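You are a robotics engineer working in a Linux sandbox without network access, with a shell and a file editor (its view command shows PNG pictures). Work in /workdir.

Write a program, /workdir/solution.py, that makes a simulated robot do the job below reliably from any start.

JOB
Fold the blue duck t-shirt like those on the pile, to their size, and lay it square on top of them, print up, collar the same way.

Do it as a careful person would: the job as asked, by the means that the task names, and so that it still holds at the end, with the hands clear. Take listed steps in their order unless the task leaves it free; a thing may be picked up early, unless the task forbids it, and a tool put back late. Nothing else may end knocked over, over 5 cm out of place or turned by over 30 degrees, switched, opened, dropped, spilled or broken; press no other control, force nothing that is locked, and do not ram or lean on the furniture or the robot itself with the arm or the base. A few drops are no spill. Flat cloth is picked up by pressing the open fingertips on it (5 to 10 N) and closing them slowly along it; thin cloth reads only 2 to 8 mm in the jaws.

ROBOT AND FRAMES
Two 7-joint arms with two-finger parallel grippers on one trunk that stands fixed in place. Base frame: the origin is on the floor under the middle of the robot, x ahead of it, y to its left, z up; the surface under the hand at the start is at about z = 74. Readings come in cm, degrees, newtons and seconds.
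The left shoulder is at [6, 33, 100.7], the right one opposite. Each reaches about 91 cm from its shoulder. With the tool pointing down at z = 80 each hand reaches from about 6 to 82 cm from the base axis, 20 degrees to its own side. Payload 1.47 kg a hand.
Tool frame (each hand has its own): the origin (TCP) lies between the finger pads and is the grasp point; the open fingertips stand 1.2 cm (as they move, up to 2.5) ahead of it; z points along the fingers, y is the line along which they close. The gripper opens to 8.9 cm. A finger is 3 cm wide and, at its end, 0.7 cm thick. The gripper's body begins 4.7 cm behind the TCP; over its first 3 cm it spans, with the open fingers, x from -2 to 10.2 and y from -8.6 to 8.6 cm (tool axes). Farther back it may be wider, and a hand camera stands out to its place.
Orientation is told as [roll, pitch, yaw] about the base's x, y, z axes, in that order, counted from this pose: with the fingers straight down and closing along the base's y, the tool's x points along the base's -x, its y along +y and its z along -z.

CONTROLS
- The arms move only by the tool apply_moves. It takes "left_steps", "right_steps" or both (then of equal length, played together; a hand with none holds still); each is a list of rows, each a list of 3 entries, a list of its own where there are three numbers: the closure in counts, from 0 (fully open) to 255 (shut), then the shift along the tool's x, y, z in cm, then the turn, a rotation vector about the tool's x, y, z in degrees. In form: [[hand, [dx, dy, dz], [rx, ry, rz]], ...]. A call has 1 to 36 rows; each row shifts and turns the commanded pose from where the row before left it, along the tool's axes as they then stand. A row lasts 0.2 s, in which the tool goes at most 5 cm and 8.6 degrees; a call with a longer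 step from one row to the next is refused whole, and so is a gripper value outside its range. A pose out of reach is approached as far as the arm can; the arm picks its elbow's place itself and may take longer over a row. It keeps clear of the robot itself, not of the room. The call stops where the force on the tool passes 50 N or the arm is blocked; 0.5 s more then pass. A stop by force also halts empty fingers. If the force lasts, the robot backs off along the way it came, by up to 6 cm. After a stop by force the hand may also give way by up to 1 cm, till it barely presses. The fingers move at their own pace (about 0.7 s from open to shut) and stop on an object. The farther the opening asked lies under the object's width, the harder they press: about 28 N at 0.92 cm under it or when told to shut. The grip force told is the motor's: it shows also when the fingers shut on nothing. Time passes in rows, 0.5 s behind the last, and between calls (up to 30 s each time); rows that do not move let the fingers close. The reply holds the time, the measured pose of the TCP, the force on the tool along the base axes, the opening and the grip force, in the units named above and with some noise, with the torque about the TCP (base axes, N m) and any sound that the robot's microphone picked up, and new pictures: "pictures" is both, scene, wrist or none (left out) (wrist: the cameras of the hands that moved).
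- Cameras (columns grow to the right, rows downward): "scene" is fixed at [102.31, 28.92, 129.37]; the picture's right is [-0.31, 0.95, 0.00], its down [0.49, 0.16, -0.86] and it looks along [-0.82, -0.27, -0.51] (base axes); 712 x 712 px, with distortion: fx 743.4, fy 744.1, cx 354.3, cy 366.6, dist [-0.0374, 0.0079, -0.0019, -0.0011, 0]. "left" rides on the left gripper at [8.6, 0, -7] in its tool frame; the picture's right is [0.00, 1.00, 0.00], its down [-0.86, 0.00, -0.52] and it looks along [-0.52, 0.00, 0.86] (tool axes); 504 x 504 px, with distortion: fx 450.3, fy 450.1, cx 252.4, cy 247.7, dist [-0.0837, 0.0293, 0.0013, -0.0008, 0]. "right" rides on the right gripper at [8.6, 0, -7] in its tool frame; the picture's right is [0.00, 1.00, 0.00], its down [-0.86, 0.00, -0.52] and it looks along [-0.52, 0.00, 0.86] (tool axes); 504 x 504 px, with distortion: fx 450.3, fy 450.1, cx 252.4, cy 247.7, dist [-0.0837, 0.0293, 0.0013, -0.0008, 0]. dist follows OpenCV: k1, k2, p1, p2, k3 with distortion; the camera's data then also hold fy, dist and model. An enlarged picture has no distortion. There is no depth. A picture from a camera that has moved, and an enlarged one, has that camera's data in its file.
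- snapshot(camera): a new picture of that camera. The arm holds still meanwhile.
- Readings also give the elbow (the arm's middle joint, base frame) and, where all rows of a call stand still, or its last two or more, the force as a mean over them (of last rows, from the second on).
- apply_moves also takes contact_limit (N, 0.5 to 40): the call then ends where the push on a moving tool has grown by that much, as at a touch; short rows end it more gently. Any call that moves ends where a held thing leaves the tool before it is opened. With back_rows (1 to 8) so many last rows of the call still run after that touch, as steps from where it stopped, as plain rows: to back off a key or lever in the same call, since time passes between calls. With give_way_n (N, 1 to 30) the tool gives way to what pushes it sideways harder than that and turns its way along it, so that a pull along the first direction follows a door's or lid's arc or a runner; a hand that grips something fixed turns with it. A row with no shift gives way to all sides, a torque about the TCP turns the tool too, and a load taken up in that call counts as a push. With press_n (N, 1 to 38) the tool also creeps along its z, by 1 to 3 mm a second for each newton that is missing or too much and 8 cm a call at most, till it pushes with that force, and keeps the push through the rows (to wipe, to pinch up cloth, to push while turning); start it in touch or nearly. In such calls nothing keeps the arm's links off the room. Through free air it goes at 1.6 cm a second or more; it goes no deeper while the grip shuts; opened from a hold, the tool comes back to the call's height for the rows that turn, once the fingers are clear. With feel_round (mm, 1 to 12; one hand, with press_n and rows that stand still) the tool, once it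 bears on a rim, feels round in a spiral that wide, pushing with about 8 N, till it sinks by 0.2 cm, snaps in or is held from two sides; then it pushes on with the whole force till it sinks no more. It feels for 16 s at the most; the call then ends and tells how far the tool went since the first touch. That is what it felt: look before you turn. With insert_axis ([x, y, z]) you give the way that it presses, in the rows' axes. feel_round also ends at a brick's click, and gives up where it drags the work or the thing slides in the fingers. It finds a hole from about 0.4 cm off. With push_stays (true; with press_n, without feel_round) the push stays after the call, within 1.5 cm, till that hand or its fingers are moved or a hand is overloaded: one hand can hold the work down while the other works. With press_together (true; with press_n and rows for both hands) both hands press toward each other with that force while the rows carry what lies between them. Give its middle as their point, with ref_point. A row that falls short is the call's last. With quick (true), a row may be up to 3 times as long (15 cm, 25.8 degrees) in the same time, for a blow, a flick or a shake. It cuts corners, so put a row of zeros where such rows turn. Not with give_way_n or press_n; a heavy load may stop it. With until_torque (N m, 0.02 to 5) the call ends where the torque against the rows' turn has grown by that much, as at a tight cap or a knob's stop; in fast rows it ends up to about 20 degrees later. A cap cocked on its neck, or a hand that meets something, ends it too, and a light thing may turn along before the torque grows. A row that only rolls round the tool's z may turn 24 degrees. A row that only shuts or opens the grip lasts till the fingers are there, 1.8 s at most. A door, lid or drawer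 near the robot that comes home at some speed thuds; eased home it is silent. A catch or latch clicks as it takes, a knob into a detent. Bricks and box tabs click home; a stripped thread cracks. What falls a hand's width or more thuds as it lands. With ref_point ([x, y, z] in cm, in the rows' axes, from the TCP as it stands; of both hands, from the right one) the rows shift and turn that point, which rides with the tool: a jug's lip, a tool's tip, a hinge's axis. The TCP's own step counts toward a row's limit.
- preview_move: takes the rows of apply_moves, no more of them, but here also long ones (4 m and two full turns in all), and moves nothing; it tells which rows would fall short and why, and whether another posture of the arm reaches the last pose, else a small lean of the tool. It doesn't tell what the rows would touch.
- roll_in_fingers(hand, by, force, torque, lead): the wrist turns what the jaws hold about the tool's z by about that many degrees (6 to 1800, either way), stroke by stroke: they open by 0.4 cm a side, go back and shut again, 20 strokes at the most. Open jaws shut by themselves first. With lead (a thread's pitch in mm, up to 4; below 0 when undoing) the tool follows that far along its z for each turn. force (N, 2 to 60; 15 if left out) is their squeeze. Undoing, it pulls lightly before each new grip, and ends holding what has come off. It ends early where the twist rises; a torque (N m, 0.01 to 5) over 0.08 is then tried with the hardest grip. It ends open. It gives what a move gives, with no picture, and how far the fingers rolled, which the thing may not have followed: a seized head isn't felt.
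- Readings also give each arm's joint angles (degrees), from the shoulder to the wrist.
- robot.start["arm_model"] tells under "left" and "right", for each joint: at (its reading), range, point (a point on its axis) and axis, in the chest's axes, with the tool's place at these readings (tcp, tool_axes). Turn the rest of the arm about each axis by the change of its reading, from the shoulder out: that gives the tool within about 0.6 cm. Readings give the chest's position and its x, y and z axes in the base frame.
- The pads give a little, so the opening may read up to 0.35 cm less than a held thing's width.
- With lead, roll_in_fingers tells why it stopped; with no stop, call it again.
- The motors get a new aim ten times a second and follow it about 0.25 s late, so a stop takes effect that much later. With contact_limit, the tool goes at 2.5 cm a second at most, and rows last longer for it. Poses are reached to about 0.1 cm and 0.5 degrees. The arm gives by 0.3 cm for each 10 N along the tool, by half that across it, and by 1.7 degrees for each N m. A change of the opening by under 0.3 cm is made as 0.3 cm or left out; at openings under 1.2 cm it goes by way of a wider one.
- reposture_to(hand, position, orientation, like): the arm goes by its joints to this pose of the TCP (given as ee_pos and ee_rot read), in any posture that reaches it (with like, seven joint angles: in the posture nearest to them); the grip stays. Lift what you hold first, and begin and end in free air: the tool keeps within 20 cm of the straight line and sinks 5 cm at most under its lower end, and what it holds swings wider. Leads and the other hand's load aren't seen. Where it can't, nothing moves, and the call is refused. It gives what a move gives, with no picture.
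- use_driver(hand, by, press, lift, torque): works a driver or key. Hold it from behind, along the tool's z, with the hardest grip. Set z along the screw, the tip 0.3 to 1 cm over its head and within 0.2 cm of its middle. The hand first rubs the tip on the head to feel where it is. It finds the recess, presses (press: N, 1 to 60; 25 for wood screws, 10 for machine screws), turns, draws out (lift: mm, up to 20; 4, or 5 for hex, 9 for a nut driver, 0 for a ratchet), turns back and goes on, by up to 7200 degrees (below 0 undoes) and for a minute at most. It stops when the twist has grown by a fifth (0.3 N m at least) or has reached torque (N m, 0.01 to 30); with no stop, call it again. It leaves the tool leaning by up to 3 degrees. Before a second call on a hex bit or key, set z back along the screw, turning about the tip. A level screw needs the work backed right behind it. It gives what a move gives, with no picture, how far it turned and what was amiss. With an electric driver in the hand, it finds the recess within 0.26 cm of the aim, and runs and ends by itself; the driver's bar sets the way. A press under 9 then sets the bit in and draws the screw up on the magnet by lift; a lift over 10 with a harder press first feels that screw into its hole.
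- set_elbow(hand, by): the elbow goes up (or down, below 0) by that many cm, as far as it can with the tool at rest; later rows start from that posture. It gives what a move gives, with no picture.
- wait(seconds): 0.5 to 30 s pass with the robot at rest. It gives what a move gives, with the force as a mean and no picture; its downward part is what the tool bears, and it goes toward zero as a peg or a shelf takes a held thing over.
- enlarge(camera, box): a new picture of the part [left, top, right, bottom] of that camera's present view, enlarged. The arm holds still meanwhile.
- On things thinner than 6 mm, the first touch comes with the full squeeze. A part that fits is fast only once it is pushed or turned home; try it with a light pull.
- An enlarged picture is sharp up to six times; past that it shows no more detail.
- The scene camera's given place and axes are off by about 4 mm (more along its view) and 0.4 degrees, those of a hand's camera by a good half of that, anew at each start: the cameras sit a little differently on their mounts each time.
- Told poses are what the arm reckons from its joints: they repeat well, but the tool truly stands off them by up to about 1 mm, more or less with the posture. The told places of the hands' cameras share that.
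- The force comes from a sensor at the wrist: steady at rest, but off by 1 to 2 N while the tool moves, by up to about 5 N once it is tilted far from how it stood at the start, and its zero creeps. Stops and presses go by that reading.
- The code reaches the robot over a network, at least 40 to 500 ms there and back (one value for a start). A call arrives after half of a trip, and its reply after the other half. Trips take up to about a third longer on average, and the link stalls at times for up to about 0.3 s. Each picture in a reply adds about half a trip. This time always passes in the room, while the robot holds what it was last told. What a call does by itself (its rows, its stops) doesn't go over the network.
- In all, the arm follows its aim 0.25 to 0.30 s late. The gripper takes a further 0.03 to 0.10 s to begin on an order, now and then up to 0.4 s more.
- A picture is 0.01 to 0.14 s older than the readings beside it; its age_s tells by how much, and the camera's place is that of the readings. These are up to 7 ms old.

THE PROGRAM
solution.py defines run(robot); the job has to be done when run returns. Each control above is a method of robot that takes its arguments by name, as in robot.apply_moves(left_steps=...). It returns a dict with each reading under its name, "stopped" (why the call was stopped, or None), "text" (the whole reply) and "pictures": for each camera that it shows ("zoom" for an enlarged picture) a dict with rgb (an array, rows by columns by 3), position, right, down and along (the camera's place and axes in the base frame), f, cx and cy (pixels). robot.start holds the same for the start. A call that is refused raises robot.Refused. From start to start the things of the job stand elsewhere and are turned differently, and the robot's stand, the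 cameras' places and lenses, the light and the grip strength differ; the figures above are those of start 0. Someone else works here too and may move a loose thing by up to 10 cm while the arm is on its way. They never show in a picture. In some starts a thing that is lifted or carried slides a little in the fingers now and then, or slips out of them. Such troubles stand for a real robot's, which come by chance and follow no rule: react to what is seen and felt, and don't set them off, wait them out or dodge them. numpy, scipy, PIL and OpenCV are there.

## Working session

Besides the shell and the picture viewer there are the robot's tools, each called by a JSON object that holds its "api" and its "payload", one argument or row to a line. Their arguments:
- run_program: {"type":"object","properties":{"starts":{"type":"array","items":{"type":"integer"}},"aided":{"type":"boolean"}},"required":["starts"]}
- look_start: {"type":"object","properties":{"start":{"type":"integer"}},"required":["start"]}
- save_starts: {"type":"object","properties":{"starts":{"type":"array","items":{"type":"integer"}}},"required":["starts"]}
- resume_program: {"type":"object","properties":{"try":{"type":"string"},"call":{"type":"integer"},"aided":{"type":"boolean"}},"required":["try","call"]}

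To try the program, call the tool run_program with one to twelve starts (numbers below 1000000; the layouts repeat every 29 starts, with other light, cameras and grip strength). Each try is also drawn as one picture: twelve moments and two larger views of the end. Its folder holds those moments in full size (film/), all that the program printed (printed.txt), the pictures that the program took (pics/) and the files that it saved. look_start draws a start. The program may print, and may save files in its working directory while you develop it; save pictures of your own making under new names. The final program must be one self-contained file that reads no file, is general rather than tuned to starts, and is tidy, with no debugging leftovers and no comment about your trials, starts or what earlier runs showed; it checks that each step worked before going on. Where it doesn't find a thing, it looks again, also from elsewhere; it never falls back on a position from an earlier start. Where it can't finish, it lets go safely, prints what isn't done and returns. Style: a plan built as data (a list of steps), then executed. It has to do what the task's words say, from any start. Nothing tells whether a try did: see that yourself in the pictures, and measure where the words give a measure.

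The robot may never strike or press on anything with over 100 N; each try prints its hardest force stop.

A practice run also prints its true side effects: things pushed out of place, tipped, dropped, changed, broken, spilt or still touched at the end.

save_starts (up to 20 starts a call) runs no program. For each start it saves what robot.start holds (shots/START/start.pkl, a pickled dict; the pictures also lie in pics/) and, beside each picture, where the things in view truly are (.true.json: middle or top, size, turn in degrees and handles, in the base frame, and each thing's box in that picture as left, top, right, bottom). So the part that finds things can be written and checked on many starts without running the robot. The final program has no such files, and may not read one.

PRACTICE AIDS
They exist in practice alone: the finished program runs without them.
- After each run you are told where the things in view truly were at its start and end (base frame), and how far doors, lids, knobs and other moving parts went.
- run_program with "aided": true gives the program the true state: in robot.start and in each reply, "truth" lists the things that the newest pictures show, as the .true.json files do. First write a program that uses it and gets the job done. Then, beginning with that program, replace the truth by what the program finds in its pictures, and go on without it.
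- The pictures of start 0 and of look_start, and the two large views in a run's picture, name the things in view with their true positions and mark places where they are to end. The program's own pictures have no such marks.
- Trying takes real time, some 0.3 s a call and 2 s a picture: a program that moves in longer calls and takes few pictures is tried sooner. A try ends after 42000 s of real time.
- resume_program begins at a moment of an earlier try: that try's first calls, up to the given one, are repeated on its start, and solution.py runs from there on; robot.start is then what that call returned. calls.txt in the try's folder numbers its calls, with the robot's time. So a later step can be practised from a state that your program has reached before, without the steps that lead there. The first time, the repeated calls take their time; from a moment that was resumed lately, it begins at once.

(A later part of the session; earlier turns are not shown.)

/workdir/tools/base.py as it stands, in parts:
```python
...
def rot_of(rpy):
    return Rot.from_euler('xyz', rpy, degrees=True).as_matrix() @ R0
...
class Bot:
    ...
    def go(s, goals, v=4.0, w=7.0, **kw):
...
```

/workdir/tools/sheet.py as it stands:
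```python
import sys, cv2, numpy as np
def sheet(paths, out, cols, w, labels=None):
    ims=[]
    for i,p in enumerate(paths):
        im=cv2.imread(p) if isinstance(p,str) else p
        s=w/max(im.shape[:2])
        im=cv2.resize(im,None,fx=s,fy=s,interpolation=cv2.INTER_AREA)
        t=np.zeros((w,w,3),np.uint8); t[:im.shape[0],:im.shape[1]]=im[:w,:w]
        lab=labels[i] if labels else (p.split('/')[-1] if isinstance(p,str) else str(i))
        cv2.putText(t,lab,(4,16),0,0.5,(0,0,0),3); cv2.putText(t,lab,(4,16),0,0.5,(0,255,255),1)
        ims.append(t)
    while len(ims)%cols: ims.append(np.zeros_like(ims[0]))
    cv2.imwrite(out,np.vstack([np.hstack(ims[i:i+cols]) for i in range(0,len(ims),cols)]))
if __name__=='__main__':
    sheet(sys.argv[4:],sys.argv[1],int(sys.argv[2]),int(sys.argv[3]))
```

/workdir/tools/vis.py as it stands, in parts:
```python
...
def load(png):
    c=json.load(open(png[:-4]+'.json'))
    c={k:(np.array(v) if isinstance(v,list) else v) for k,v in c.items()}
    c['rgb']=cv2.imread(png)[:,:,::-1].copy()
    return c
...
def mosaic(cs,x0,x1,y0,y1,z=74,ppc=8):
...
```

View /workdir/tmp/s1.png

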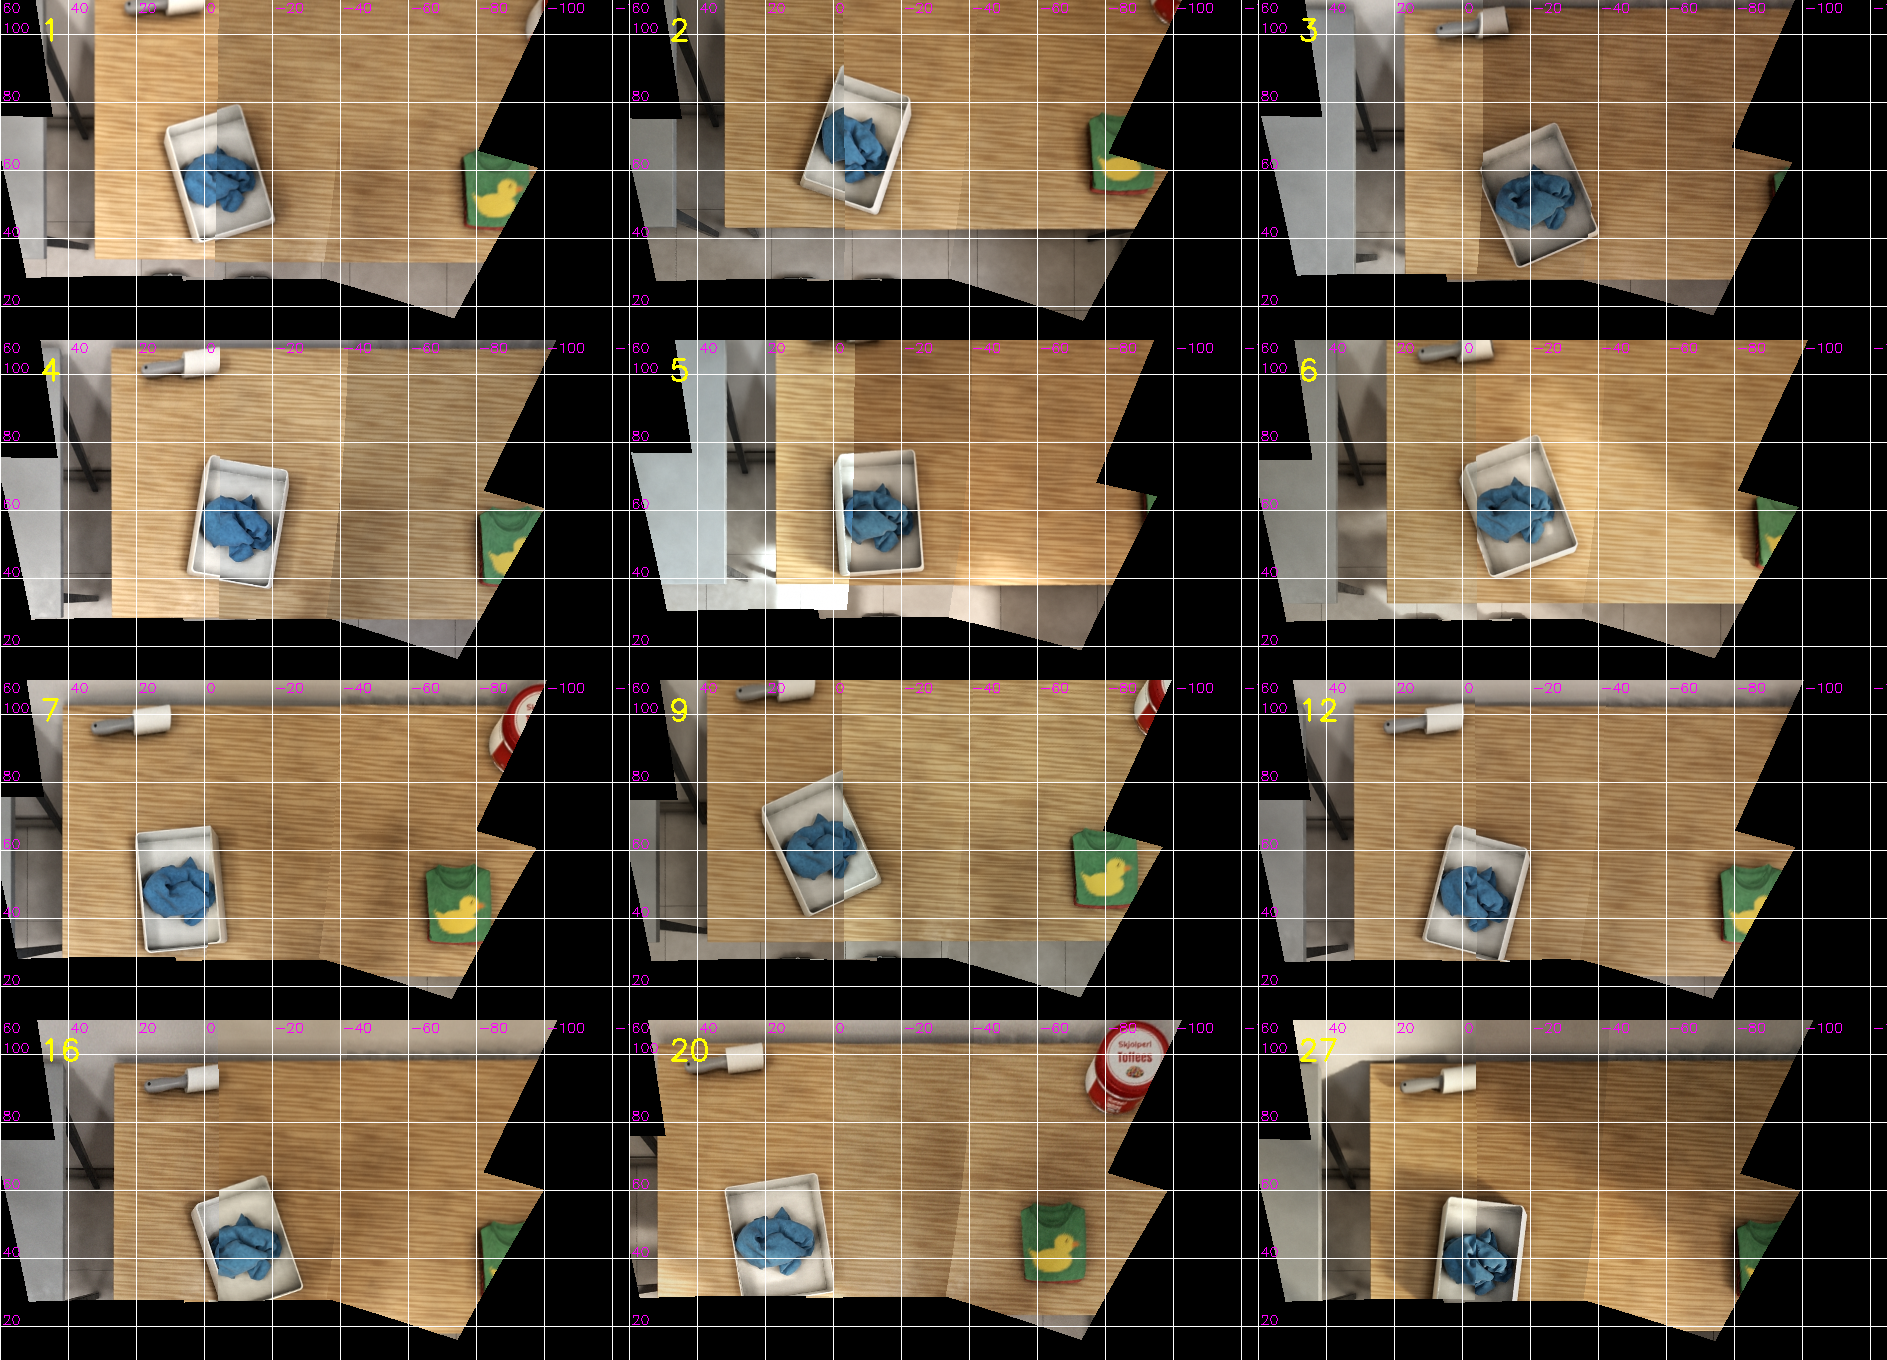

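```bash
cd /workdir; cat >> tools/base.py <<'EOF'
    def hand(s, n=4, **g):
        s.grip.update(g)
        s.last = s.r.apply_moves(**{h + '_steps': [[s.grip[h], [0, 0, 0], [0, 0, 0]]] * n for h in g})
        return s.last
    def say(s, tag):
        import time
        r = s.last
        print(f"[{tag}] t={r['time']} real={time.time() - T0:.0f} stop={r['stopped']}", *[f"{h[0]}: p{r[h + '_ee_pos']} r{r[h + '_ee_rot']} F{r[h + '_wrist_force']} o={r[h + '_opening']} g={r[h + '_grasp_force']}" for h in ('left', 'right')])
        for l in r['text'].split('\n'):
            if not l.startswith(('time', 'left_', 'right_', 'chest', 'left joints', 'right joints')): print('    ', l)
        for t in r.get('truth') or []:
            if 'own_corners' in t and r.get('pictures'): print('     truth', t['own_corners'], t['neck'], t['lies_open'], t['top_z'])
import time
T0 = time.time()
def aim(z, xhint):
    z = np.array(z, float); z /= np.linalg.norm(z)
    x = np.array(xhint, float); x -= z * (x @ z); x /= np.linalg.norm(x)
    return np.stack([x, np.cross(z, x), z], 1)
EOF
cat tools/base.py > solution.py; cat >> solution.py <<'EOF'
def run(robot):
    b = Bot(robot)
    b.go({'left': ([55, 9, 92], rot_of([0, 0, 0])), 'right': ([35, -40, 105], rot_of([0, 0, 0]))}, pictures='wrist'); b.say('above')
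    b.go({'left': ([55, 9, 79], rot_of([0, 0, 0]))}, v=2, pictures='wrist'); b.say('down')
    b.hand(left=255); b.say('shut')
    b.go({'left': ([55, 9, 110], rot_of([0, 0, 0]))}, v=3); b.say('up')
    b.last = robot.snapshot(camera='scene'); b.say('snap')
    b.go({'left': ([55, 9, 135], rot_of([0, -50, 0])), 'right': ([50, -45, 110], aim([0, 1, -0.5], [0, -1, -1]))}, v=3, pictures='both'); b.say('up')
    b.last = robot.wait(seconds=3); b.say('wait')
    b.last = robot.snapshot(camera='right'); b.say('snap')
EOF
```

```text
(no output)
```

{"api": "run_program", "payload": {
  "starts": [0],
  "aided": true
}}

```text
start 0: the program crashed; ended at 12 s after 5 calls; force stops 0; side effects: wr tee is still touched; picture: runs/006_start0/film.png
truly, at the start (base frame, cm): blue duck t-shirt middle [55.1, 8.5, 77.5], its own corners (two of the hem, then the upper outer ends) [[58.9, 6.3, 74.6], [53.0, 6.4, 74.5], [47.1, 3.9, 74.5], [59.2, 12.9, 74.5]], the middle of its top edge [49.2, 9.0, 76.6], 20% lying open; washing tray middle [55.2, 7.4, 77.2], turned -80.0 degrees
truly, at the end (base frame, cm): blue duck t-shirt middle [55.0, 8.3, 101.6], its own corners (two of the hem, then the upper outer ends) [[59.4, 5.8, 87.5], [53.2, 7.3, 103.8], [45.8, 5.5, 100.8], [57.8, 12.9, 85.5]], the middle of its top edge [47.8, 8.3, 105.4], 14% lying open; washing tray middle [55.2, 7.4, 77.2], turned -80.0 degrees
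[above] t=2.8 real=11 stop=None l: p[55.07, 9.22, 92.08] r[0.0, 0.0, -0.1] F[0.1, 0.0, 0.2] o=8.87 g=0.0 r: p[34.97, -39.96, 104.99] r[0.0, 0.0, -0.1] F[0.2, 0.1, 0.1] o=8.87 g=0.1
     truth [[58.9, 6.3, 74.6], [53.0, 6.4, 74.5], [47.1, 3.9, 74.5], [59.2, 12.9, 74.5]] [49.2, 9.0, 76.6] 0.2 84.1
[down] t=5.6 real=63 stop=None l: p[54.93, 8.8, 78.98] r[0.0, -0.1, -0.1] F[0.1, 0.2, 0.9] o=8.87 g=0.0 r: p[34.98, -39.95, 104.99] r[0.0, 0.0, -0.1] F[0.1, 0.1, 0.1] o=8.87 g=0.1
     truth [[58.9, 6.3, 74.5], [53.0, 6.4, 74.5], [46.1, 4.3, 74.6], [59.3, 12.9, 74.5]] [48.6, 9.4, 76.1] 0.21 80.4
[shut] t=8.8 real=192 stop=None l: p[55.02, 8.78, 79.15] r[0.1, -0.2, 0.1] F[0.0, 0.8, 4.1] o=1.39 g=25.7 r: p[34.98, -39.95, 104.99] r[0.0, 0.0, -0.1] F[0.0, 0.1, 0.0] o=8.87 g=0.0
[up] t=11.6 real=297 stop=None l: p[54.93, 8.98, 109.71] r[-0.2, 0.2, -0.3] F[0.1, -0.2, -0.6] o=1.33 g=23.3 r: p[34.99, -39.96, 104.98] r[0.0, 0.0, -0.1] F[0.0, 0.0, 0.1] o=8.87 g=0.0
Traceback (most recent call last):
  File "solution.py", line 56, in run
    b.last = robot.snapshot(camera='scene'); b.say('snap')
                                             ~~~~~^^^^^^^^
  File "solution.py", line 39, in say
    print(f"[{tag}] t={r['time']} real={time.time() - T0:.0f} stop={r['stopped']}", *[f"{h[0]}: p{r[h + '_ee_pos']} r{r[h + '_ee_rot']} F{r[h + '_wrist_force']} o={r[h + '_opening']} g={r[h + '_grasp_force']}" for h in ('left', 'right')])
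                       ~^^^^^^^^
KeyError: 'time'
```

```bash
cd /workdir; d=$(ls -dt runs/* | head -1); echo $d; cat $d/printed.txt;  python3 tools/sheet.py tmp/s1.png 4 480 $(ls $d/pics/*.png | tail -n +4)
```

```text
runs/006_start0
[above] t=2.8 real=11 stop=None l: p[55.07, 9.22, 92.08] r[0.0, 0.0, -0.1] F[0.1, 0.0, 0.2] o=8.87 g=0.0 r: p[34.97, -39.96, 104.99] r[0.0, 0.0, -0.1] F[0.2, 0.1, 0.1] o=8.87 g=0.1
     truth [[58.9, 6.3, 74.6], [53.0, 6.4, 74.5], [47.1, 3.9, 74.5], [59.2, 12.9, 74.5]] [49.2, 9.0, 76.6] 0.2 84.1
[down] t=5.6 real=63 stop=None l: p[54.93, 8.8, 78.98] r[0.0, -0.1, -0.1] F[0.1, 0.2, 0.9] o=8.87 g=0.0 r: p[34.98, -39.95, 104.99] r[0.0, 0.0, -0.1] F[0.1, 0.1, 0.1] o=8.87 g=0.1
     truth [[58.9, 6.3, 74.5], [53.0, 6.4, 74.5], [46.1, 4.3, 74.6], [59.3, 12.9, 74.5]] [48.6, 9.4, 76.1] 0.21 80.4
[shut] t=8.8 real=192 stop=None l: p[55.02, 8.78, 79.15] r[0.1, -0.2, 0.1] F[0.0, 0.8, 4.1] o=1.39 g=25.7 r: p[34.98, -39.95, 104.99] r[0.0, 0.0, -0.1] F[0.0, 0.1, 0.0] o=8.87 g=0.0
[up] t=11.6 real=297 stop=None l: p[54.93, 8.98, 109.71] r[-0.2, 0.2, -0.3] F[0.1, -0.2, -0.6] o=1.33 g=23.3 r: p[34.99, -39.96, 104.98] r[0.0, 0.0, -0.1] F[0.0, 0.0, 0.1] o=8.87 g=0.0
Traceback (most recent call last):
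  File "solution.py", line 56, in run
    b.last = robot.snapshot(camera='scene'); b.say('snap')
                                             ~~~~~^^^^^^^^
  File "solution.py", line 39, in say
    print(f"[{tag}] t={r['time']} real={time.time() - T0:.0f} stop={r['stopped']}", *[f"{h[0]}: p{r[h + '_ee_pos']} r{r[h + '_ee_rot']} F{r[h + '_wrist_force']} o={r[h + '_opening']} g={r[h + '_grasp_force']}" for h in ('left', 'right')])
                       ~^^^^^^^^
KeyError: 'time'
```

View /workdir/tmp/s1.png

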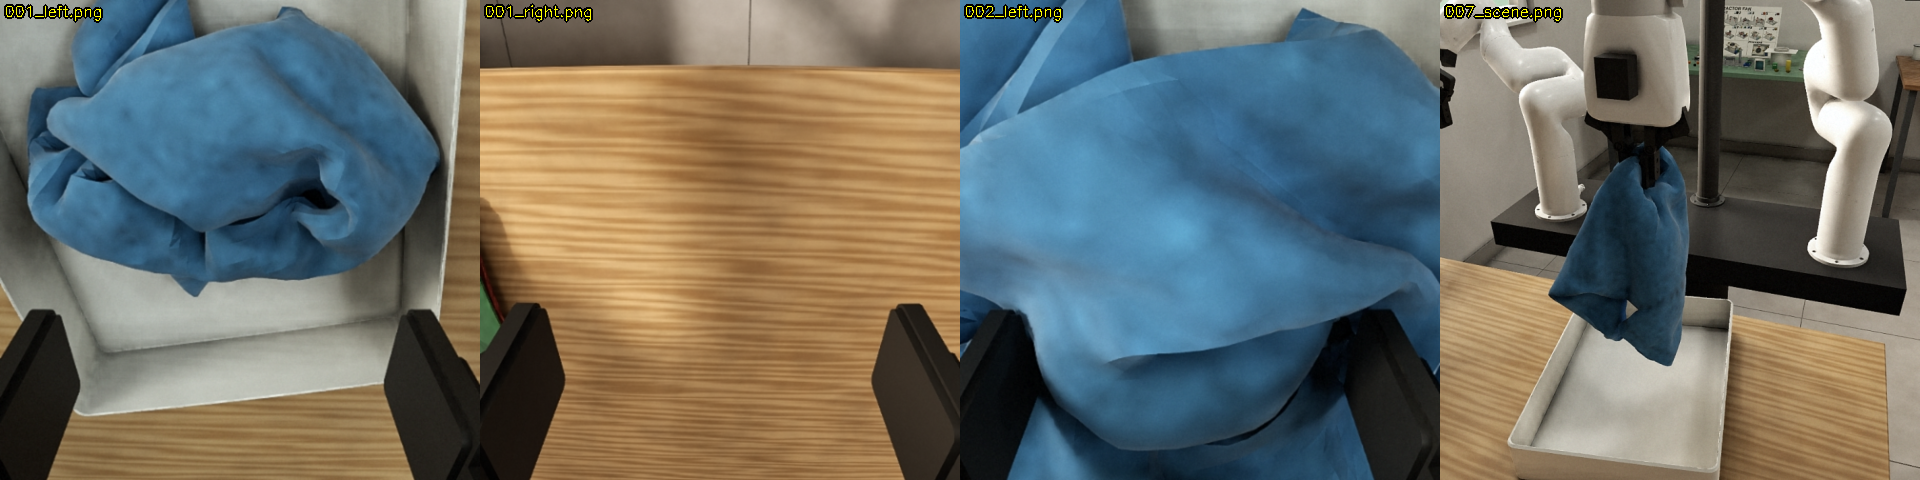

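```bash
cd /workdir; which gcc cc g++ clang tcc rustc go; python3 -V; python3 -c "import numba" ; python3 -c "import matplotlib"; python3 -c "import skimage"; mkdir -p dev; cat > dev/lib.py <<'EOF'
import time, pickle
import numpy as np, cv2
from scipy import ndimage as ndi
from scipy.spatial.transform import Rotation as Rot
T0 = time.time()
DOWN = np.diag([-1.0, 1.0, -1.0])
SHOULDER = {'left': np.array([6.0, 33.0, 100.7]), 'right': np.array([6.0, -33.0, 100.7])}
SIDE = {'left': 1, 'right': -1}
OTHER = {'left': 'right', 'right': 'left'}
TABLE = 74.0

def unit(v):
    v = np.asarray(v, float)
    return v / max(np.linalg.norm(v), 1e-9)
def heading(v):
    return float(np.degrees(np.arctan2(v[1], v[0])))
def towards(deg):
    return np.array([np.cos(np.radians(deg)), np.sin(np.radians(deg))])
def wrap(a, period=360.0):
    return (a + period / 2) % period - period / 2
def axes_of(pose):
    lean = Rot.from_rotvec([pose[5], -pose[4], 0.0], degrees=True)
    return (lean * Rot.from_euler('z', pose[3], degrees=True)).as_matrix() @ DOWN
def azimuth(hand, p):
    return heading(np.asarray(p[:2]) - SHOULDER[hand][:2])
def legal_yaw(hand, p, yaw, period=360.0):
    mid = azimuth(hand, p) + 175 * SIDE[hand]
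    return mid + wrap(yaw - mid, period)
def pose_from(hand, r, near=None):
    p = np.array(r[hand + '_ee_pos'], float)
    R = Rot.from_euler('xyz', r[hand + '_ee_rot'], degrees=True).as_matrix() @ DOWN
    z = R[:, 2]
    lean = unit(z[:2]) * np.degrees(np.arccos(np.clip(-z[2], -1, 1)))
    flat = Rot.from_rotvec([lean[1], -lean[0], 0.0], degrees=True).as_matrix().T @ R @ DOWN
    yaw = heading(flat[:, 0])
    if near is None:
        near = azimuth(hand, p) + SIDE[hand] * (r[hand + '_joint angles'][6] + 170)
    return np.r_[p, near + wrap(yaw - near), lean]
def lean_for(hand, p, least=0.0, span=61.5):
    d = np.asarray(p[:3], float) - SHOULDER[hand]
    r = np.hypot(d[0], d[1])
    t = np.arange(least, 110.0)
    a = np.radians(t + 17)
    need = np.hypot(r - 25.8 * np.sin(a), d[2] + 25.8 * np.cos(a))
    ok = need <= span
    return unit(d[:2]) * t[np.argmax(ok) if ok.any() else np.argmin(need)]
def pose(hand, p, yaw=None, lean=None, period=360.0):
    yaw = azimuth(hand, p) + 180 if yaw is None else yaw
    return np.r_[p, legal_yaw(hand, p, yaw, period), lean_for(hand, p) if lean is None else lean]
def view_pose(hand, p, at):
    """Pose with the TCP at p and the camera above the fingers, looking at a point."""
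    d = np.asarray(at, float) - p
    out = unit(np.asarray(p[:2]) - SHOULDER[hand][:2])
    best = pose(hand, p, lean=out * 31)
    for _ in range(6):
        R = axes_of(best)
        cam = best[:3] + R @ [8.6, 0, -7]
        err = unit(np.asarray(at) - cam) - R @ [-0.52, 0, 0.86]
        best[4:] += np.degrees(err[:2])
    return best

class Arms:
    def __init__(self, robot):
        self.robot, self.last = robot, robot.start
        self.aim = {h: pose_from(h, self.last) for h in SIDE}
        self.grip = {h: 0 if self.last[h + '_opening'] > 8.5 else 255 if self.last[h + '_grasp_force'] > 10 else counts(self.last[h + '_opening']) for h in SIDE}
        self.n = 0
    def play(self, tracks, tag='', **opt):
        """tracks: hand -> list of (pose, closure), one for each row."""
        n = max(map(len, tracks.values()))
        for i in range(0, n, 36):
            steps = {}
            for h, tr in tracks.items():
                tr = list(tr) + [tr[-1]] * (n - len(tr))
                rows, a = [], self.aim[h]
                for b, g in tr[i:i + 36]:
                    Ra = axes_of(a)
                    rows.append([int(round(g)), (Ra.T @ (b[:3] - a[:3])).tolist(),
                                 Rot.from_matrix(Ra.T @ axes_of(b)).as_rotvec(degrees=True).tolist()])
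                    a = b
                steps[h + '_steps'] = rows
                self.aim[h], self.grip[h] = np.array(a, float), g
            o = opt if i + 36 >= n else {k: v for k, v in opt.items() if k != 'pictures'}
            self.last = self.robot.apply_moves(**steps, **o)
            self.n += 1
            self.say(tag)
            if self.last['stopped'] or 'out of reach' in self.last['text'] or 'press_n' in opt:
                for h in tracks:
                    self.aim[h] = pose_from(h, self.last, self.aim[h][3])
            if self.last['stopped']:
                break
        return self.last
    def line(self, starts, goals, step=4.8, turn=8.0, least=1, grips=None):
        n = least
        for h, b in goals.items():
            d = b - starts[h]
            n = max(n, np.linalg.norm(d[:3]) / step, np.linalg.norm(d[3:]) / turn * 1.05)
        n = int(np.ceil(n))
        return {h: [(starts[h] + (b - starts[h]) * (i + 1) / n, (grips or {}).get(h, self.grip[h])) for i in range(n)] for h, b in goals.items()}
    def path(self, *legs):
        """legs: dicts with hand -> pose, and optionally step, rows, grips."""
        at, grips = dict(self.aim), dict(self.grip)
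        hands = [h for h in SIDE if any(h in l or h in l.get('grips', {}) for l in legs)]
        out = {h: [] for h in hands}
        for l in legs:
            grips.update(l.get('grips', {}))
            goals = {h: np.array(l.get(h, at[h]), float) for h in hands}
            for h, tr in self.line(at, goals, l.get('step', 4.8), least=l.get('rows', 1), grips=grips).items():
                out[h] += tr
            at.update(goals)
        return out
    def go(self, *legs, tag='', **opt):
        return self.play(self.path(*legs), tag, **opt)
    def snap(self, cam):
        r = self.robot.snapshot(camera=cam)
        self.n += 1
        self.truth(r)
        return r['pictures'][cam]
    def truth(self, r):
        for t in r.get('truth') or []:
            if r.get('pictures'):
                if 'own_corners' in t:
                    self.shirt = t
                    print('     truth', t['own_corners'], t['neck'], t['lies_open'], t['top_z'])
                elif 'tray' in t['name']:
                    self.tray = t
                    print('     tray', t['centre'], t['yaw'], t['tilt'])
    def say(self, tag):
        r = self.last
        f = lambda v: '[' + ' '.join(f'{x:.1f}' for x in v) + ']'
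        print(f"#{self.n} {tag} t={r['time']} real={time.time() - T0:.0f}", r['stopped'] or '', *[f"{h[0].upper()} {f(r[h + '_ee_pos'])} F{f(r[h + '_wrist_force'])} o={r[h + '_opening']}" for h in SIDE])
        for l in r['text'].split('\n'):
            if not l.startswith(('time', 'left_', 'right_', 'chest', 'left joints', 'right joints')): print('    ', l[:220])
        self.truth(r)
def counts(opening):
    return int(round(255 * (1 - opening / 8.9)))
def raised(p, dz):
    return np.asarray(p, float) + [0, 0, dz, 0, 0, 0]

def project(c, P):
    d = np.asarray(P, float) - c['position']
    z = d @ c['along']; zz = np.maximum(z, 1e-3)
    x, y = d @ c['right'] / zz, d @ c['down'] / zz
    r2 = x * x + y * y
    if c.get('dist') is not None:
        k1, k2, p1, p2, k3 = c['dist']
        g = 1 + r2 * (k1 + r2 * (k2 + r2 * k3))
        x, y = x * g + 2 * p1 * x * y + p2 * (r2 + 2 * x * x), y * g + p1 * (r2 + 2 * y * y) + 2 * p2 * x * y
    uv = np.stack([c['f'] * x + c['cx'], c.get('fy', c['f']) * y + c['cy']], -1)
    uv[(z < 1) | (r2 > 1.2)] = -1e4
    return uv
def on_plane(c, uv, z):
    K = np.array([[c['f'], 0, c['cx']], [0, c.get('fy', c['f']), c['cy']], [0, 0, 1.0]])
    xy = cv2.undistortPoints(np.asarray(uv, float).reshape(-1, 1, 2), K, np.asarray(c.get('dist', np.zeros(5)), float)).reshape(-1, 2)
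    d = xy[:, :1] * c['right'] + xy[:, 1:] * c['down'] + c['along']
    return c['position'] + d * ((z - c['position'][2]) / np.minimum(d[:, 2], -1e-3))[:, None]
def blue(rgb):
    r, g, b = np.moveaxis(cv2.GaussianBlur(rgb, (0, 0), 0.7).astype(float), -1, 0)
    return (b - r > 0.22 * b + 4) & (b > 0.9 * g)
def biggest(m):
    lab, n = ndi.label(m)
    return lab == 1 + np.argmax(np.bincount(lab.ravel())[1:]) if n else m
def blue_points(c, z=TABLE + 0.5):
    m = biggest(ndi.binary_opening(blue(c['rgb'])))
    return on_plane(c, np.argwhere(m)[:, ::-1], z)[:, :2]
EOF
cat > dev/e2.py <<'EOF'
def start_part(a):
    for t in a.robot.start['truth']:
        if 'tray' in t['name']: a.tray = t
    c = blue_points(a.robot.start['pictures']['scene'], 79).mean(0)
    a.go({'left': view_pose('left', np.array([c[0] - 5, c[1] + 16, 135]), [c[0], c[1] + 8, 74]), 'right': view_pose('right', np.array([c[0] - 8, c[1] - 35, 135]), [c[0], c[1] - 35, 74])}, tag='survey', pictures='wrist')
    p = np.array([c[0] - 8, c[1] - 68, 130])
    a.go({'right': view_pose('right', p, [c[0], c[1] - 80, 74])}, tag='pile', pictures='wrist')
    if not hasattr(a, 'tray'):
        a.tray = dict(centre=[c[0], c[1], 77], yaw=-109)
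    tc, yaw = np.array(a.tray['centre'][:2]), a.tray['yaw']
    rim = tc + towards(yaw) * 12.3
    g = pose('right', [*rim, 79.3], yaw + 90, period=180)
    a.go({'right': raised(g, 10), 'grips': {'right': 100}}, tag='over rim', pictures='wrist')
    a.go({'right': g, 'step': 3}, {'grips': {'right': 255}}, tag='rim')
    g2 = g + [0, -48, 0.3, wrap(-90 - yaw), 0, 0]
    g2[0] = tc[0]
    a.go({'right': raised(g, 0.3)}, {'right': g2}, {'right': raised(g2, -0.3)}, {'grips': {'right': 100}}, {'right': raised(g2, 12)}, tag='slide')
    tc = g2[:2] + [0, 12.3]
    r = a.go({'right': view_pose('right', np.array([tc[0] - 2, tc[1], 112]), [*tc, 76]), 'grips': {'right': 0}}, tag='look', pictures='wrist')
    s = blue_points(r['pictures']['right'], 80).mean(0)
    g = pose('right', [*s, 81.0], 180)
    a.go({'right': raised(g, 8), 'grips': {'right': 70}}, tag='above')
    cy = tc[1] + 52
    x = min(tc[0], 56)
    a.go({'right': g}, {'grips': {'right': 255}}, {'right': pose('right', [*s, 122], 180)},
         {'right': pose('right', [x, cy + 14, 122], 200), 'left': pose('left', [35, cy + 45, 125])},
         {'right': pose('right', [x, cy - 30, 86], 200), 'left': view_pose('left', np.array([x - 8, cy + 12, 120]), [x, cy - 5, 74])}, tag='rope', pictures='both')
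    return x, cy
def run(robot):
    a = Arms(robot)
    start_part(a)
EOF
cat dev/lib.py dev/e2.py > solution.py; python3 - <<'EOF'
exec(open('solution.py').read())
for l in [(0,0),(20,0),(0,20)]:
    p=np.r_[0,0,0,30,l]; R=axes_of(p); print(R[:,2].round(2))
    rpy=Rot.from_matrix(R@DOWN.T).as_euler('xyz',degrees=True)
    print(pose_from('left',{'left_ee_pos':[0,0,0],'left_ee_rot':rpy},30).round(1))
v=view_pose('left',np.array([45,20,135.]),[55,10,74]); print(v, axes_of(v)@[-.52,0,.86], lean_for('left',v))
d=pickle.load(open('shots/1/start.pkl','rb')); print(pose_from('left',d),pose_from('right',d))
print(blue_points(d['pictures']['scene'],79).mean(0))
EOF
```

```text
Python 3.13.15
[ 0.  0. -1.]
[ 0.  0.  0. 30.  0.  0.]
[ 0.34  0.   -0.94]
[ 0.  0.  0. 30. 20.  0.]
[ 0.    0.34 -0.94]
[ 0.  0.  0. 30. -0. 20.]
[ 45.          20.         135.         161.56505118  35.5100481
 -18.09522689] [ 0.10416972 -0.14002827 -0.98971751] [17.07629936 -5.69209979]
[ 4.38700000e+01  1.48900000e+01  1.04910000e+02 -3.99738200e-01
  3.00690514e-01  9.79036440e-02] [ 4.2290e+01 -1.8890e+01  1.0215e+02 -1.0000e-01  0.0000e+00  0.0000e+00]
[56.29005263 -3.48821532]
which: no gcc in (/usr/local/sbin:/usr/local/bin:/usr/sbin:/usr/bin:/sbin:/bin)
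which: no cc in (/usr/local/sbin:/usr/local/bin:/usr/sbin:/usr/bin:/sbin:/bin)
which: no g++ in (/usr/local/sbin:/usr/local/bin:/usr/sbin:/usr/bin:/sbin:/bin)
which: no clang in (/usr/local/sbin:/usr/local/bin:/usr/sbin:/usr/bin:/sbin:/bin)
which: no tcc in (/usr/local/sbin:/usr/local/bin:/usr/sbin:/usr/bin:/sbin:/bin)
which: no rustc in (/usr/local/sbin:/usr/local/bin:/usr/sbin:/usr/bin:/sbin:/bin)
which: no go in (/usr/local/sbin:/usr/local/bin:/usr/sbin:/usr/bin:/sbin:/bin)
Traceback (most recent call last):
  File "<string>", line 1, in <module>
    import numba
ModuleNotFoundError: No module named 'numba'
Traceback (most recent call last):
  File "<string>", line 1, in <module>
    import matplotlib
ModuleNotFoundError: No module named 'matplotlib'
Traceback (most recent call last):
  File "<string>", line 1, in <module>
    import skimage
ModuleNotFoundError: No module named 'skimage'
```

```bash
cd /workdir; cat > tools/mock.py <<'EOF'
"""Kinematic dry run: checks row limits and reach, renders a flat texture of the table."""
import sys, pickle, glob, json, numpy as np, cv2
sys.path.insert(0,'/workdir/tools')
import vis
from scipy.spatial.transform import Rotation as Rot
D=np.diag([-1.,1,-1]); SH={'left':np.array([6,33,100.7]),'right':np.array([6,-33,100.7])}
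B=(0,120,-130,70); PPC=8
class Refused(Exception): pass
class Mock:
    Refused=Refused
    def __init__(s,start=0,tex=None,state=None,truth=None):
        s.start=pickle.load(open(f'/workdir/shots/{start}/start.pkl','rb'))
        s.truth=truth or json.load(open(f'/workdir/shots/{start}/pics/000_scene.true.json'))['things']
        s.start['truth']=s.truth
        if state: s.start.update(state)
        s.p={h:np.array(s.start[h+'_ee_pos'],float) for h in SH}
        s.R={h:Rot.from_euler('xyz',s.start[h+'_ee_rot'],degrees=True).as_matrix()@D for h in SH}
        s.g={h:0 for h in SH}; s.t=0
        s.tex=tex if tex is not None else vis.mosaic([vis.load(p) for p in sorted(glob.glob('/workdir/runs/004_start0/pics/00[1-4]_[lr]*.png'))],*B,74,PPC)
    def pic(s,h,box=None):
        c=dict(s.start['pictures'][h])
        if h!='scene':
            R=s.R[h]; c.update(position=s.p[h]+R@[8.6,0,-7],right=R@[0,1,0],down=R@[-.8557,0,-.5175],along=R@[-.5175,0,.8557])
        n=c['rgb'].shape[0]
        if box is not None:
            k=n/(box[2]-box[0]); c.update(f=c['f']*k,cx=(c['cx']-box[0])*k,cy=(c['cy']-box[1])*k); c.pop('dist'); c.pop('fy')
        v,u=np.mgrid[:n,:n]
        K=np.array([[c['f'],0,c['cx']],[0,c.get('fy',c['f']),c['cy']],[0,0,1.]])
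        xy=cv2.undistortPoints(np.stack([u,v],-1).reshape(-1,1,2).astype(float),K,np.asarray(c.get('dist',np.zeros(5)),float)).reshape(n,n,2)
        d=xy[...,:1]*c['right']+xy[...,1:]*c['down']+c['along']
        P=c['position']+d*((74.3-c['position'][2])/np.minimum(d[...,2:],-1e-3))
        c['rgb']=cv2.remap(s.tex,((B[3]-P[...,1])*PPC-.5).astype('f'),((B[1]-P[...,0])*PPC-.5).astype('f'),1)
        return c
    def reply(s,pics=(),text=''):
        r=dict(s.start); r.update(time=round(s.t,1),text=text,stopped=None,pictures={h:s.pic(h) for h in pics})
        for h in SH:
            r[h+'_ee_pos']=s.p[h].round(2).tolist(); r[h+'_ee_rot']=Rot.from_matrix(s.R[h]@D).as_euler('xyz',degrees=True).tolist()
            r[h+'_opening']=round(max(0.4,8.9*(1-s.g[h]/255)),2); r[h+'_grasp_force']=25. if s.g[h]>245 else 0.
        return r
    def apply_moves(s,left_steps=None,right_steps=None,pictures=None,quick=False,**k):
        st={h:v for h,v in (('left',left_steps),('right',right_steps)) if v}
        json.dumps([st,k]); assert len({len(v) for v in st.values()})==1
        warn=set()
        for i in range(len(next(iter(st.values())))):
            assert i<36
            for h,rows in st.items():
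                g,d,r=rows[i]; m=3 if quick else 1
                assert 0<=g<=255 and np.linalg.norm(d)<=5*m and (np.linalg.norm(r)<=8.6*m or (abs(r[2])<=24 and np.hypot(r[0],r[1])<1e-6 and np.linalg.norm(d)<1e-6)),(h,i,rows[i])
                s.p[h]=s.p[h]+s.R[h]@d; s.R[h]=s.R[h]@Rot.from_rotvec(r,degrees=True).as_matrix(); s.g[h]=g
                z=s.R[h][:,2]; w=s.p[h]-24.7*z-SH[h]; need=np.hypot(w@z,abs(np.linalg.norm(w-z*(w@z))-7.6))
                if need>63.5: warn.add(f'WARN {h} far row {i}: {need:.1f} at {s.p[h].round()}')
                if s.p[h][2]<74.5: warn.add(f'WARN {h} low')
                if (s.p[h]+s.R[h]@[9.5,0,-7])[2]<77: warn.add(f'WARN {h} camera low')
            a,b=[np.array([s.p[h]-s.R[h][:,2]*t for t in range(7,30,3)]) for h in SH]
            dd=np.linalg.norm(a[:,None]-b[None],axis=-1).min()
            if dd<15: warn.add(f'WARN hands close {dd:.0f}')
            s.t+=.2
        s.t+=.7
        return s.reply({'both':['scene',*st],'wrist':list(st),'scene':['scene']}.get(pictures,[]),'\n'.join(sorted(warn)[:4]))
    def wait(s,seconds): s.t+=seconds; return s.reply()
    def snapshot(s,camera): return dict(pictures={camera:s.pic(camera)},text='',stopped=None,truth=s.truth)
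    def enlarge(s,camera,box): return dict(pictures={'zoom':s.pic(camera,box)},text='',stopped=None,truth=s.truth)
    def preview_move(s,**k): return dict(text='',stopped=None)
if __name__=='__main__':
    import runpy,os
    f=runpy.run_path('/workdir/solution.py')['run']; os.chdir('/workdir/tmp')
    f(Mock(int(sys.argv[1]) if len(sys.argv)>1 else 0))
EOF
python3 tools/mock.py 0 | grep -v "truth\|tray"
```

```text
#1 survey t=5.3 real=1  L [51.7 25.5 135.0] F[0.0 0.0 0.0] o=8.9 R [48.7 -25.5 135.0] F[0.0 0.0 0.0] o=8.9
     
#2 pile t=7.4 real=1  L [51.7 25.5 135.0] F[0.0 0.0 0.0] o=8.9 R [48.7 -58.5 130.0] F[0.0 0.0 0.0] o=8.9
     
#3 over rim t=11.1 real=1  L [51.7 25.5 135.0] F[0.0 0.0 0.0] o=8.9 R [57.3 -4.7 89.3] F[0.0 0.0 0.0] o=5.41
     
#4 rim t=12.8 real=1  L [51.7 25.5 135.0] F[0.0 0.0 0.0] o=8.9 R [57.3 -4.7 79.3] F[0.0 0.0 0.0] o=0.4
     
#5 slide t=16.9 real=1  L [51.7 25.5 135.0] F[0.0 0.0 0.0] o=8.9 R [55.2 -52.7 91.6] F[0.0 0.0 0.0] o=5.41
     
#6 look t=18.6 real=2  L [51.7 25.5 135.0] F[0.0 0.0 0.0] o=8.9 R [53.2 -40.4 112.0] F[0.0 0.0 0.0] o=8.9
     
Traceback (most recent call last):
  File "/workdir/tools/mock.py", line 67, in <module>
    f(Mock(int(sys.argv[1]) if len(sys.argv)>1 else 0))
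    ~^^^^^^^^^^^^^^^^^^^^^^^^^^^^^^^^^^^^^^^^^^^^^^^^^^
  File "/workdir/solution.py", line 196, in run
    start_part(a)
    ~~~~~~~~~~^^^
  File "/workdir/solution.py", line 185, in start_part
    s = blue_points(r['pictures']['right'], 80).mean(0)
        ~~~~~~~~~~~^^^^^^^^^^^^^^^^^^^^^^^^^^^^
  File "/workdir/solution.py", line 165, in blue_points
    return on_plane(c, np.argwhere(m)[:, ::-1], z)[:, :2]
           ~~~~~~~~^^^^^^^^^^^^^^^^^^^^^^^^^^^^^^^
  File "/workdir/solution.py", line 154, in on_plane
    xy = cv2.undistortPoints(np.asarray(uv, float).reshape(-1, 1, 2), K, np.asarray(c.get('dist', np.zeros(5)), float)).reshape(-1, 2)
         ~~~~~~~~~~~~~~~~~~~^^^^^^^^^^^^^^^^^^^^^^^^^^^^^^^^^^^^^^^^^^^^^^^^^^^^^^^^^^^^^^^^^^^^^^^^^^^^^^^^^^^^^^^^^^^
cv2.error: OpenCV(4.12.0) /io/opencv/modules/calib3d/src/undistort.dispatch.cpp:347: error: (-215:Assertion failed) CV_IS_MAT(_src) && CV_IS_MAT(_dst) && (_src->rows == 1 || _src->cols == 1) && (_dst->rows == 1 || _dst->cols == 1) && _src->cols + _src->rows - 1 == _dst->rows + _dst->cols - 1 && (CV_MAT_TYPE(_src->type) == CV_32FC2 || CV_MAT_TYPE(_src->type) == CV_64FC2) && (CV_MAT_TYPE(_dst->type) == CV_32FC2 || CV_MAT_TYPE(_dst->type) == CV_64FC2) in function 'cvUndistortPointsInternal'
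```

```bash
cd /workdir; python3 - <<'EOF'
s=open('tools/mock.py').read()
s=s.replace("        return c\n    def reply","        if (c['rgb'][...,2].astype(int)-c['rgb'][...,0]>40).sum()<500: cv2.ellipse(c['rgb'],(n//2,n//2),(90,50),0,0,360,(50,110,160),-1)\n        return c\n    def reply")
s=s.replace("'\\n'.join(sorted(warn)[:4]))","'\\n'.join(['time']+sorted(warn)[:4]))")
open('tools/mock.py','w').write(s)
EOF
for s in 0 2 3 5 20; do python3 tools/mock.py $s | grep  "WARN\|rope"; done
```

```text
#8 rope t=28.2 real=1  L [45.2 29.1 120.8] F[0.0 0.0 0.0] o=8.9 R [55.2 -11.1 92.0] F[0.0 0.0 0.0] o=0.4
#9 rope t=29.3 real=2  L [47.2 23.6 120.0] F[0.0 0.0 0.0] o=8.9 R [55.2 -18.4 86.0] F[0.0 0.0 0.0] o=0.4
     WARN left far row 24: 63.7 at [ 61.   9. 134.]
     WARN left far row 25: 64.5 at [ 62.   9. 135.]
     WARN right far row 16: 64.0 at [ 67. -67.  92.]
#8 rope t=28.8 real=1  L [45.8 14.9 120.8] F[0.0 0.0 0.0] o=8.9 R [56.0 -25.3 92.0] F[0.0 0.0 0.0] o=0.4
     WARN left far row 0: 64.5 at [ 62.   9. 135.]
     WARN left far row 10: 64.5 at [ 62.   9. 135.]
     WARN left far row 11: 64.5 at [ 62.   9. 135.]
     WARN left far row 1: 64.5 at [ 62.   9. 135.]
#9 rope t=29.9 real=1  L [48.0 9.4 120.0] F[0.0 0.0 0.0] o=8.9 R [56.0 -32.6 86.0] F[0.0 0.0 0.0] o=0.4
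#8 rope t=28.4 real=1  L [41.7 -0.1 120.8] F[0.0 0.0 0.0] o=8.9 R [51.0 -40.3 92.0] F[0.0 0.0 0.0] o=0.4
#9 rope t=29.5 real=2  L [43.0 -5.6 120.0] F[0.0 0.0 0.0] o=8.9 R [51.0 -47.6 86.0] F[0.0 0.0 0.0] o=0.4
#8 rope t=28.4 real=1  L [45.8 8.3 120.8] F[0.0 0.0 0.0] o=8.9 R [56.0 -31.8 92.0] F[0.0 0.0 0.0] o=0.4
#9 rope t=29.5 real=2  L [48.0 2.8 120.0] F[0.0 0.0 0.0] o=8.9 R [56.0 -39.2 86.0] F[0.0 0.0 0.0] o=0.4
#8 rope t=28.8 real=1  L [36.2 38.4 120.8] F[0.0 0.0 0.0] o=8.9 R [44.4 -1.8 92.0] F[0.0 0.0 0.0] o=0.4
#9 rope t=29.9 real=1  L [36.4 32.9 120.0] F[0.0 0.0 0.0] o=8.9 R [44.4 -9.2 86.0] F[0.0 0.0 0.0] o=0.4
```

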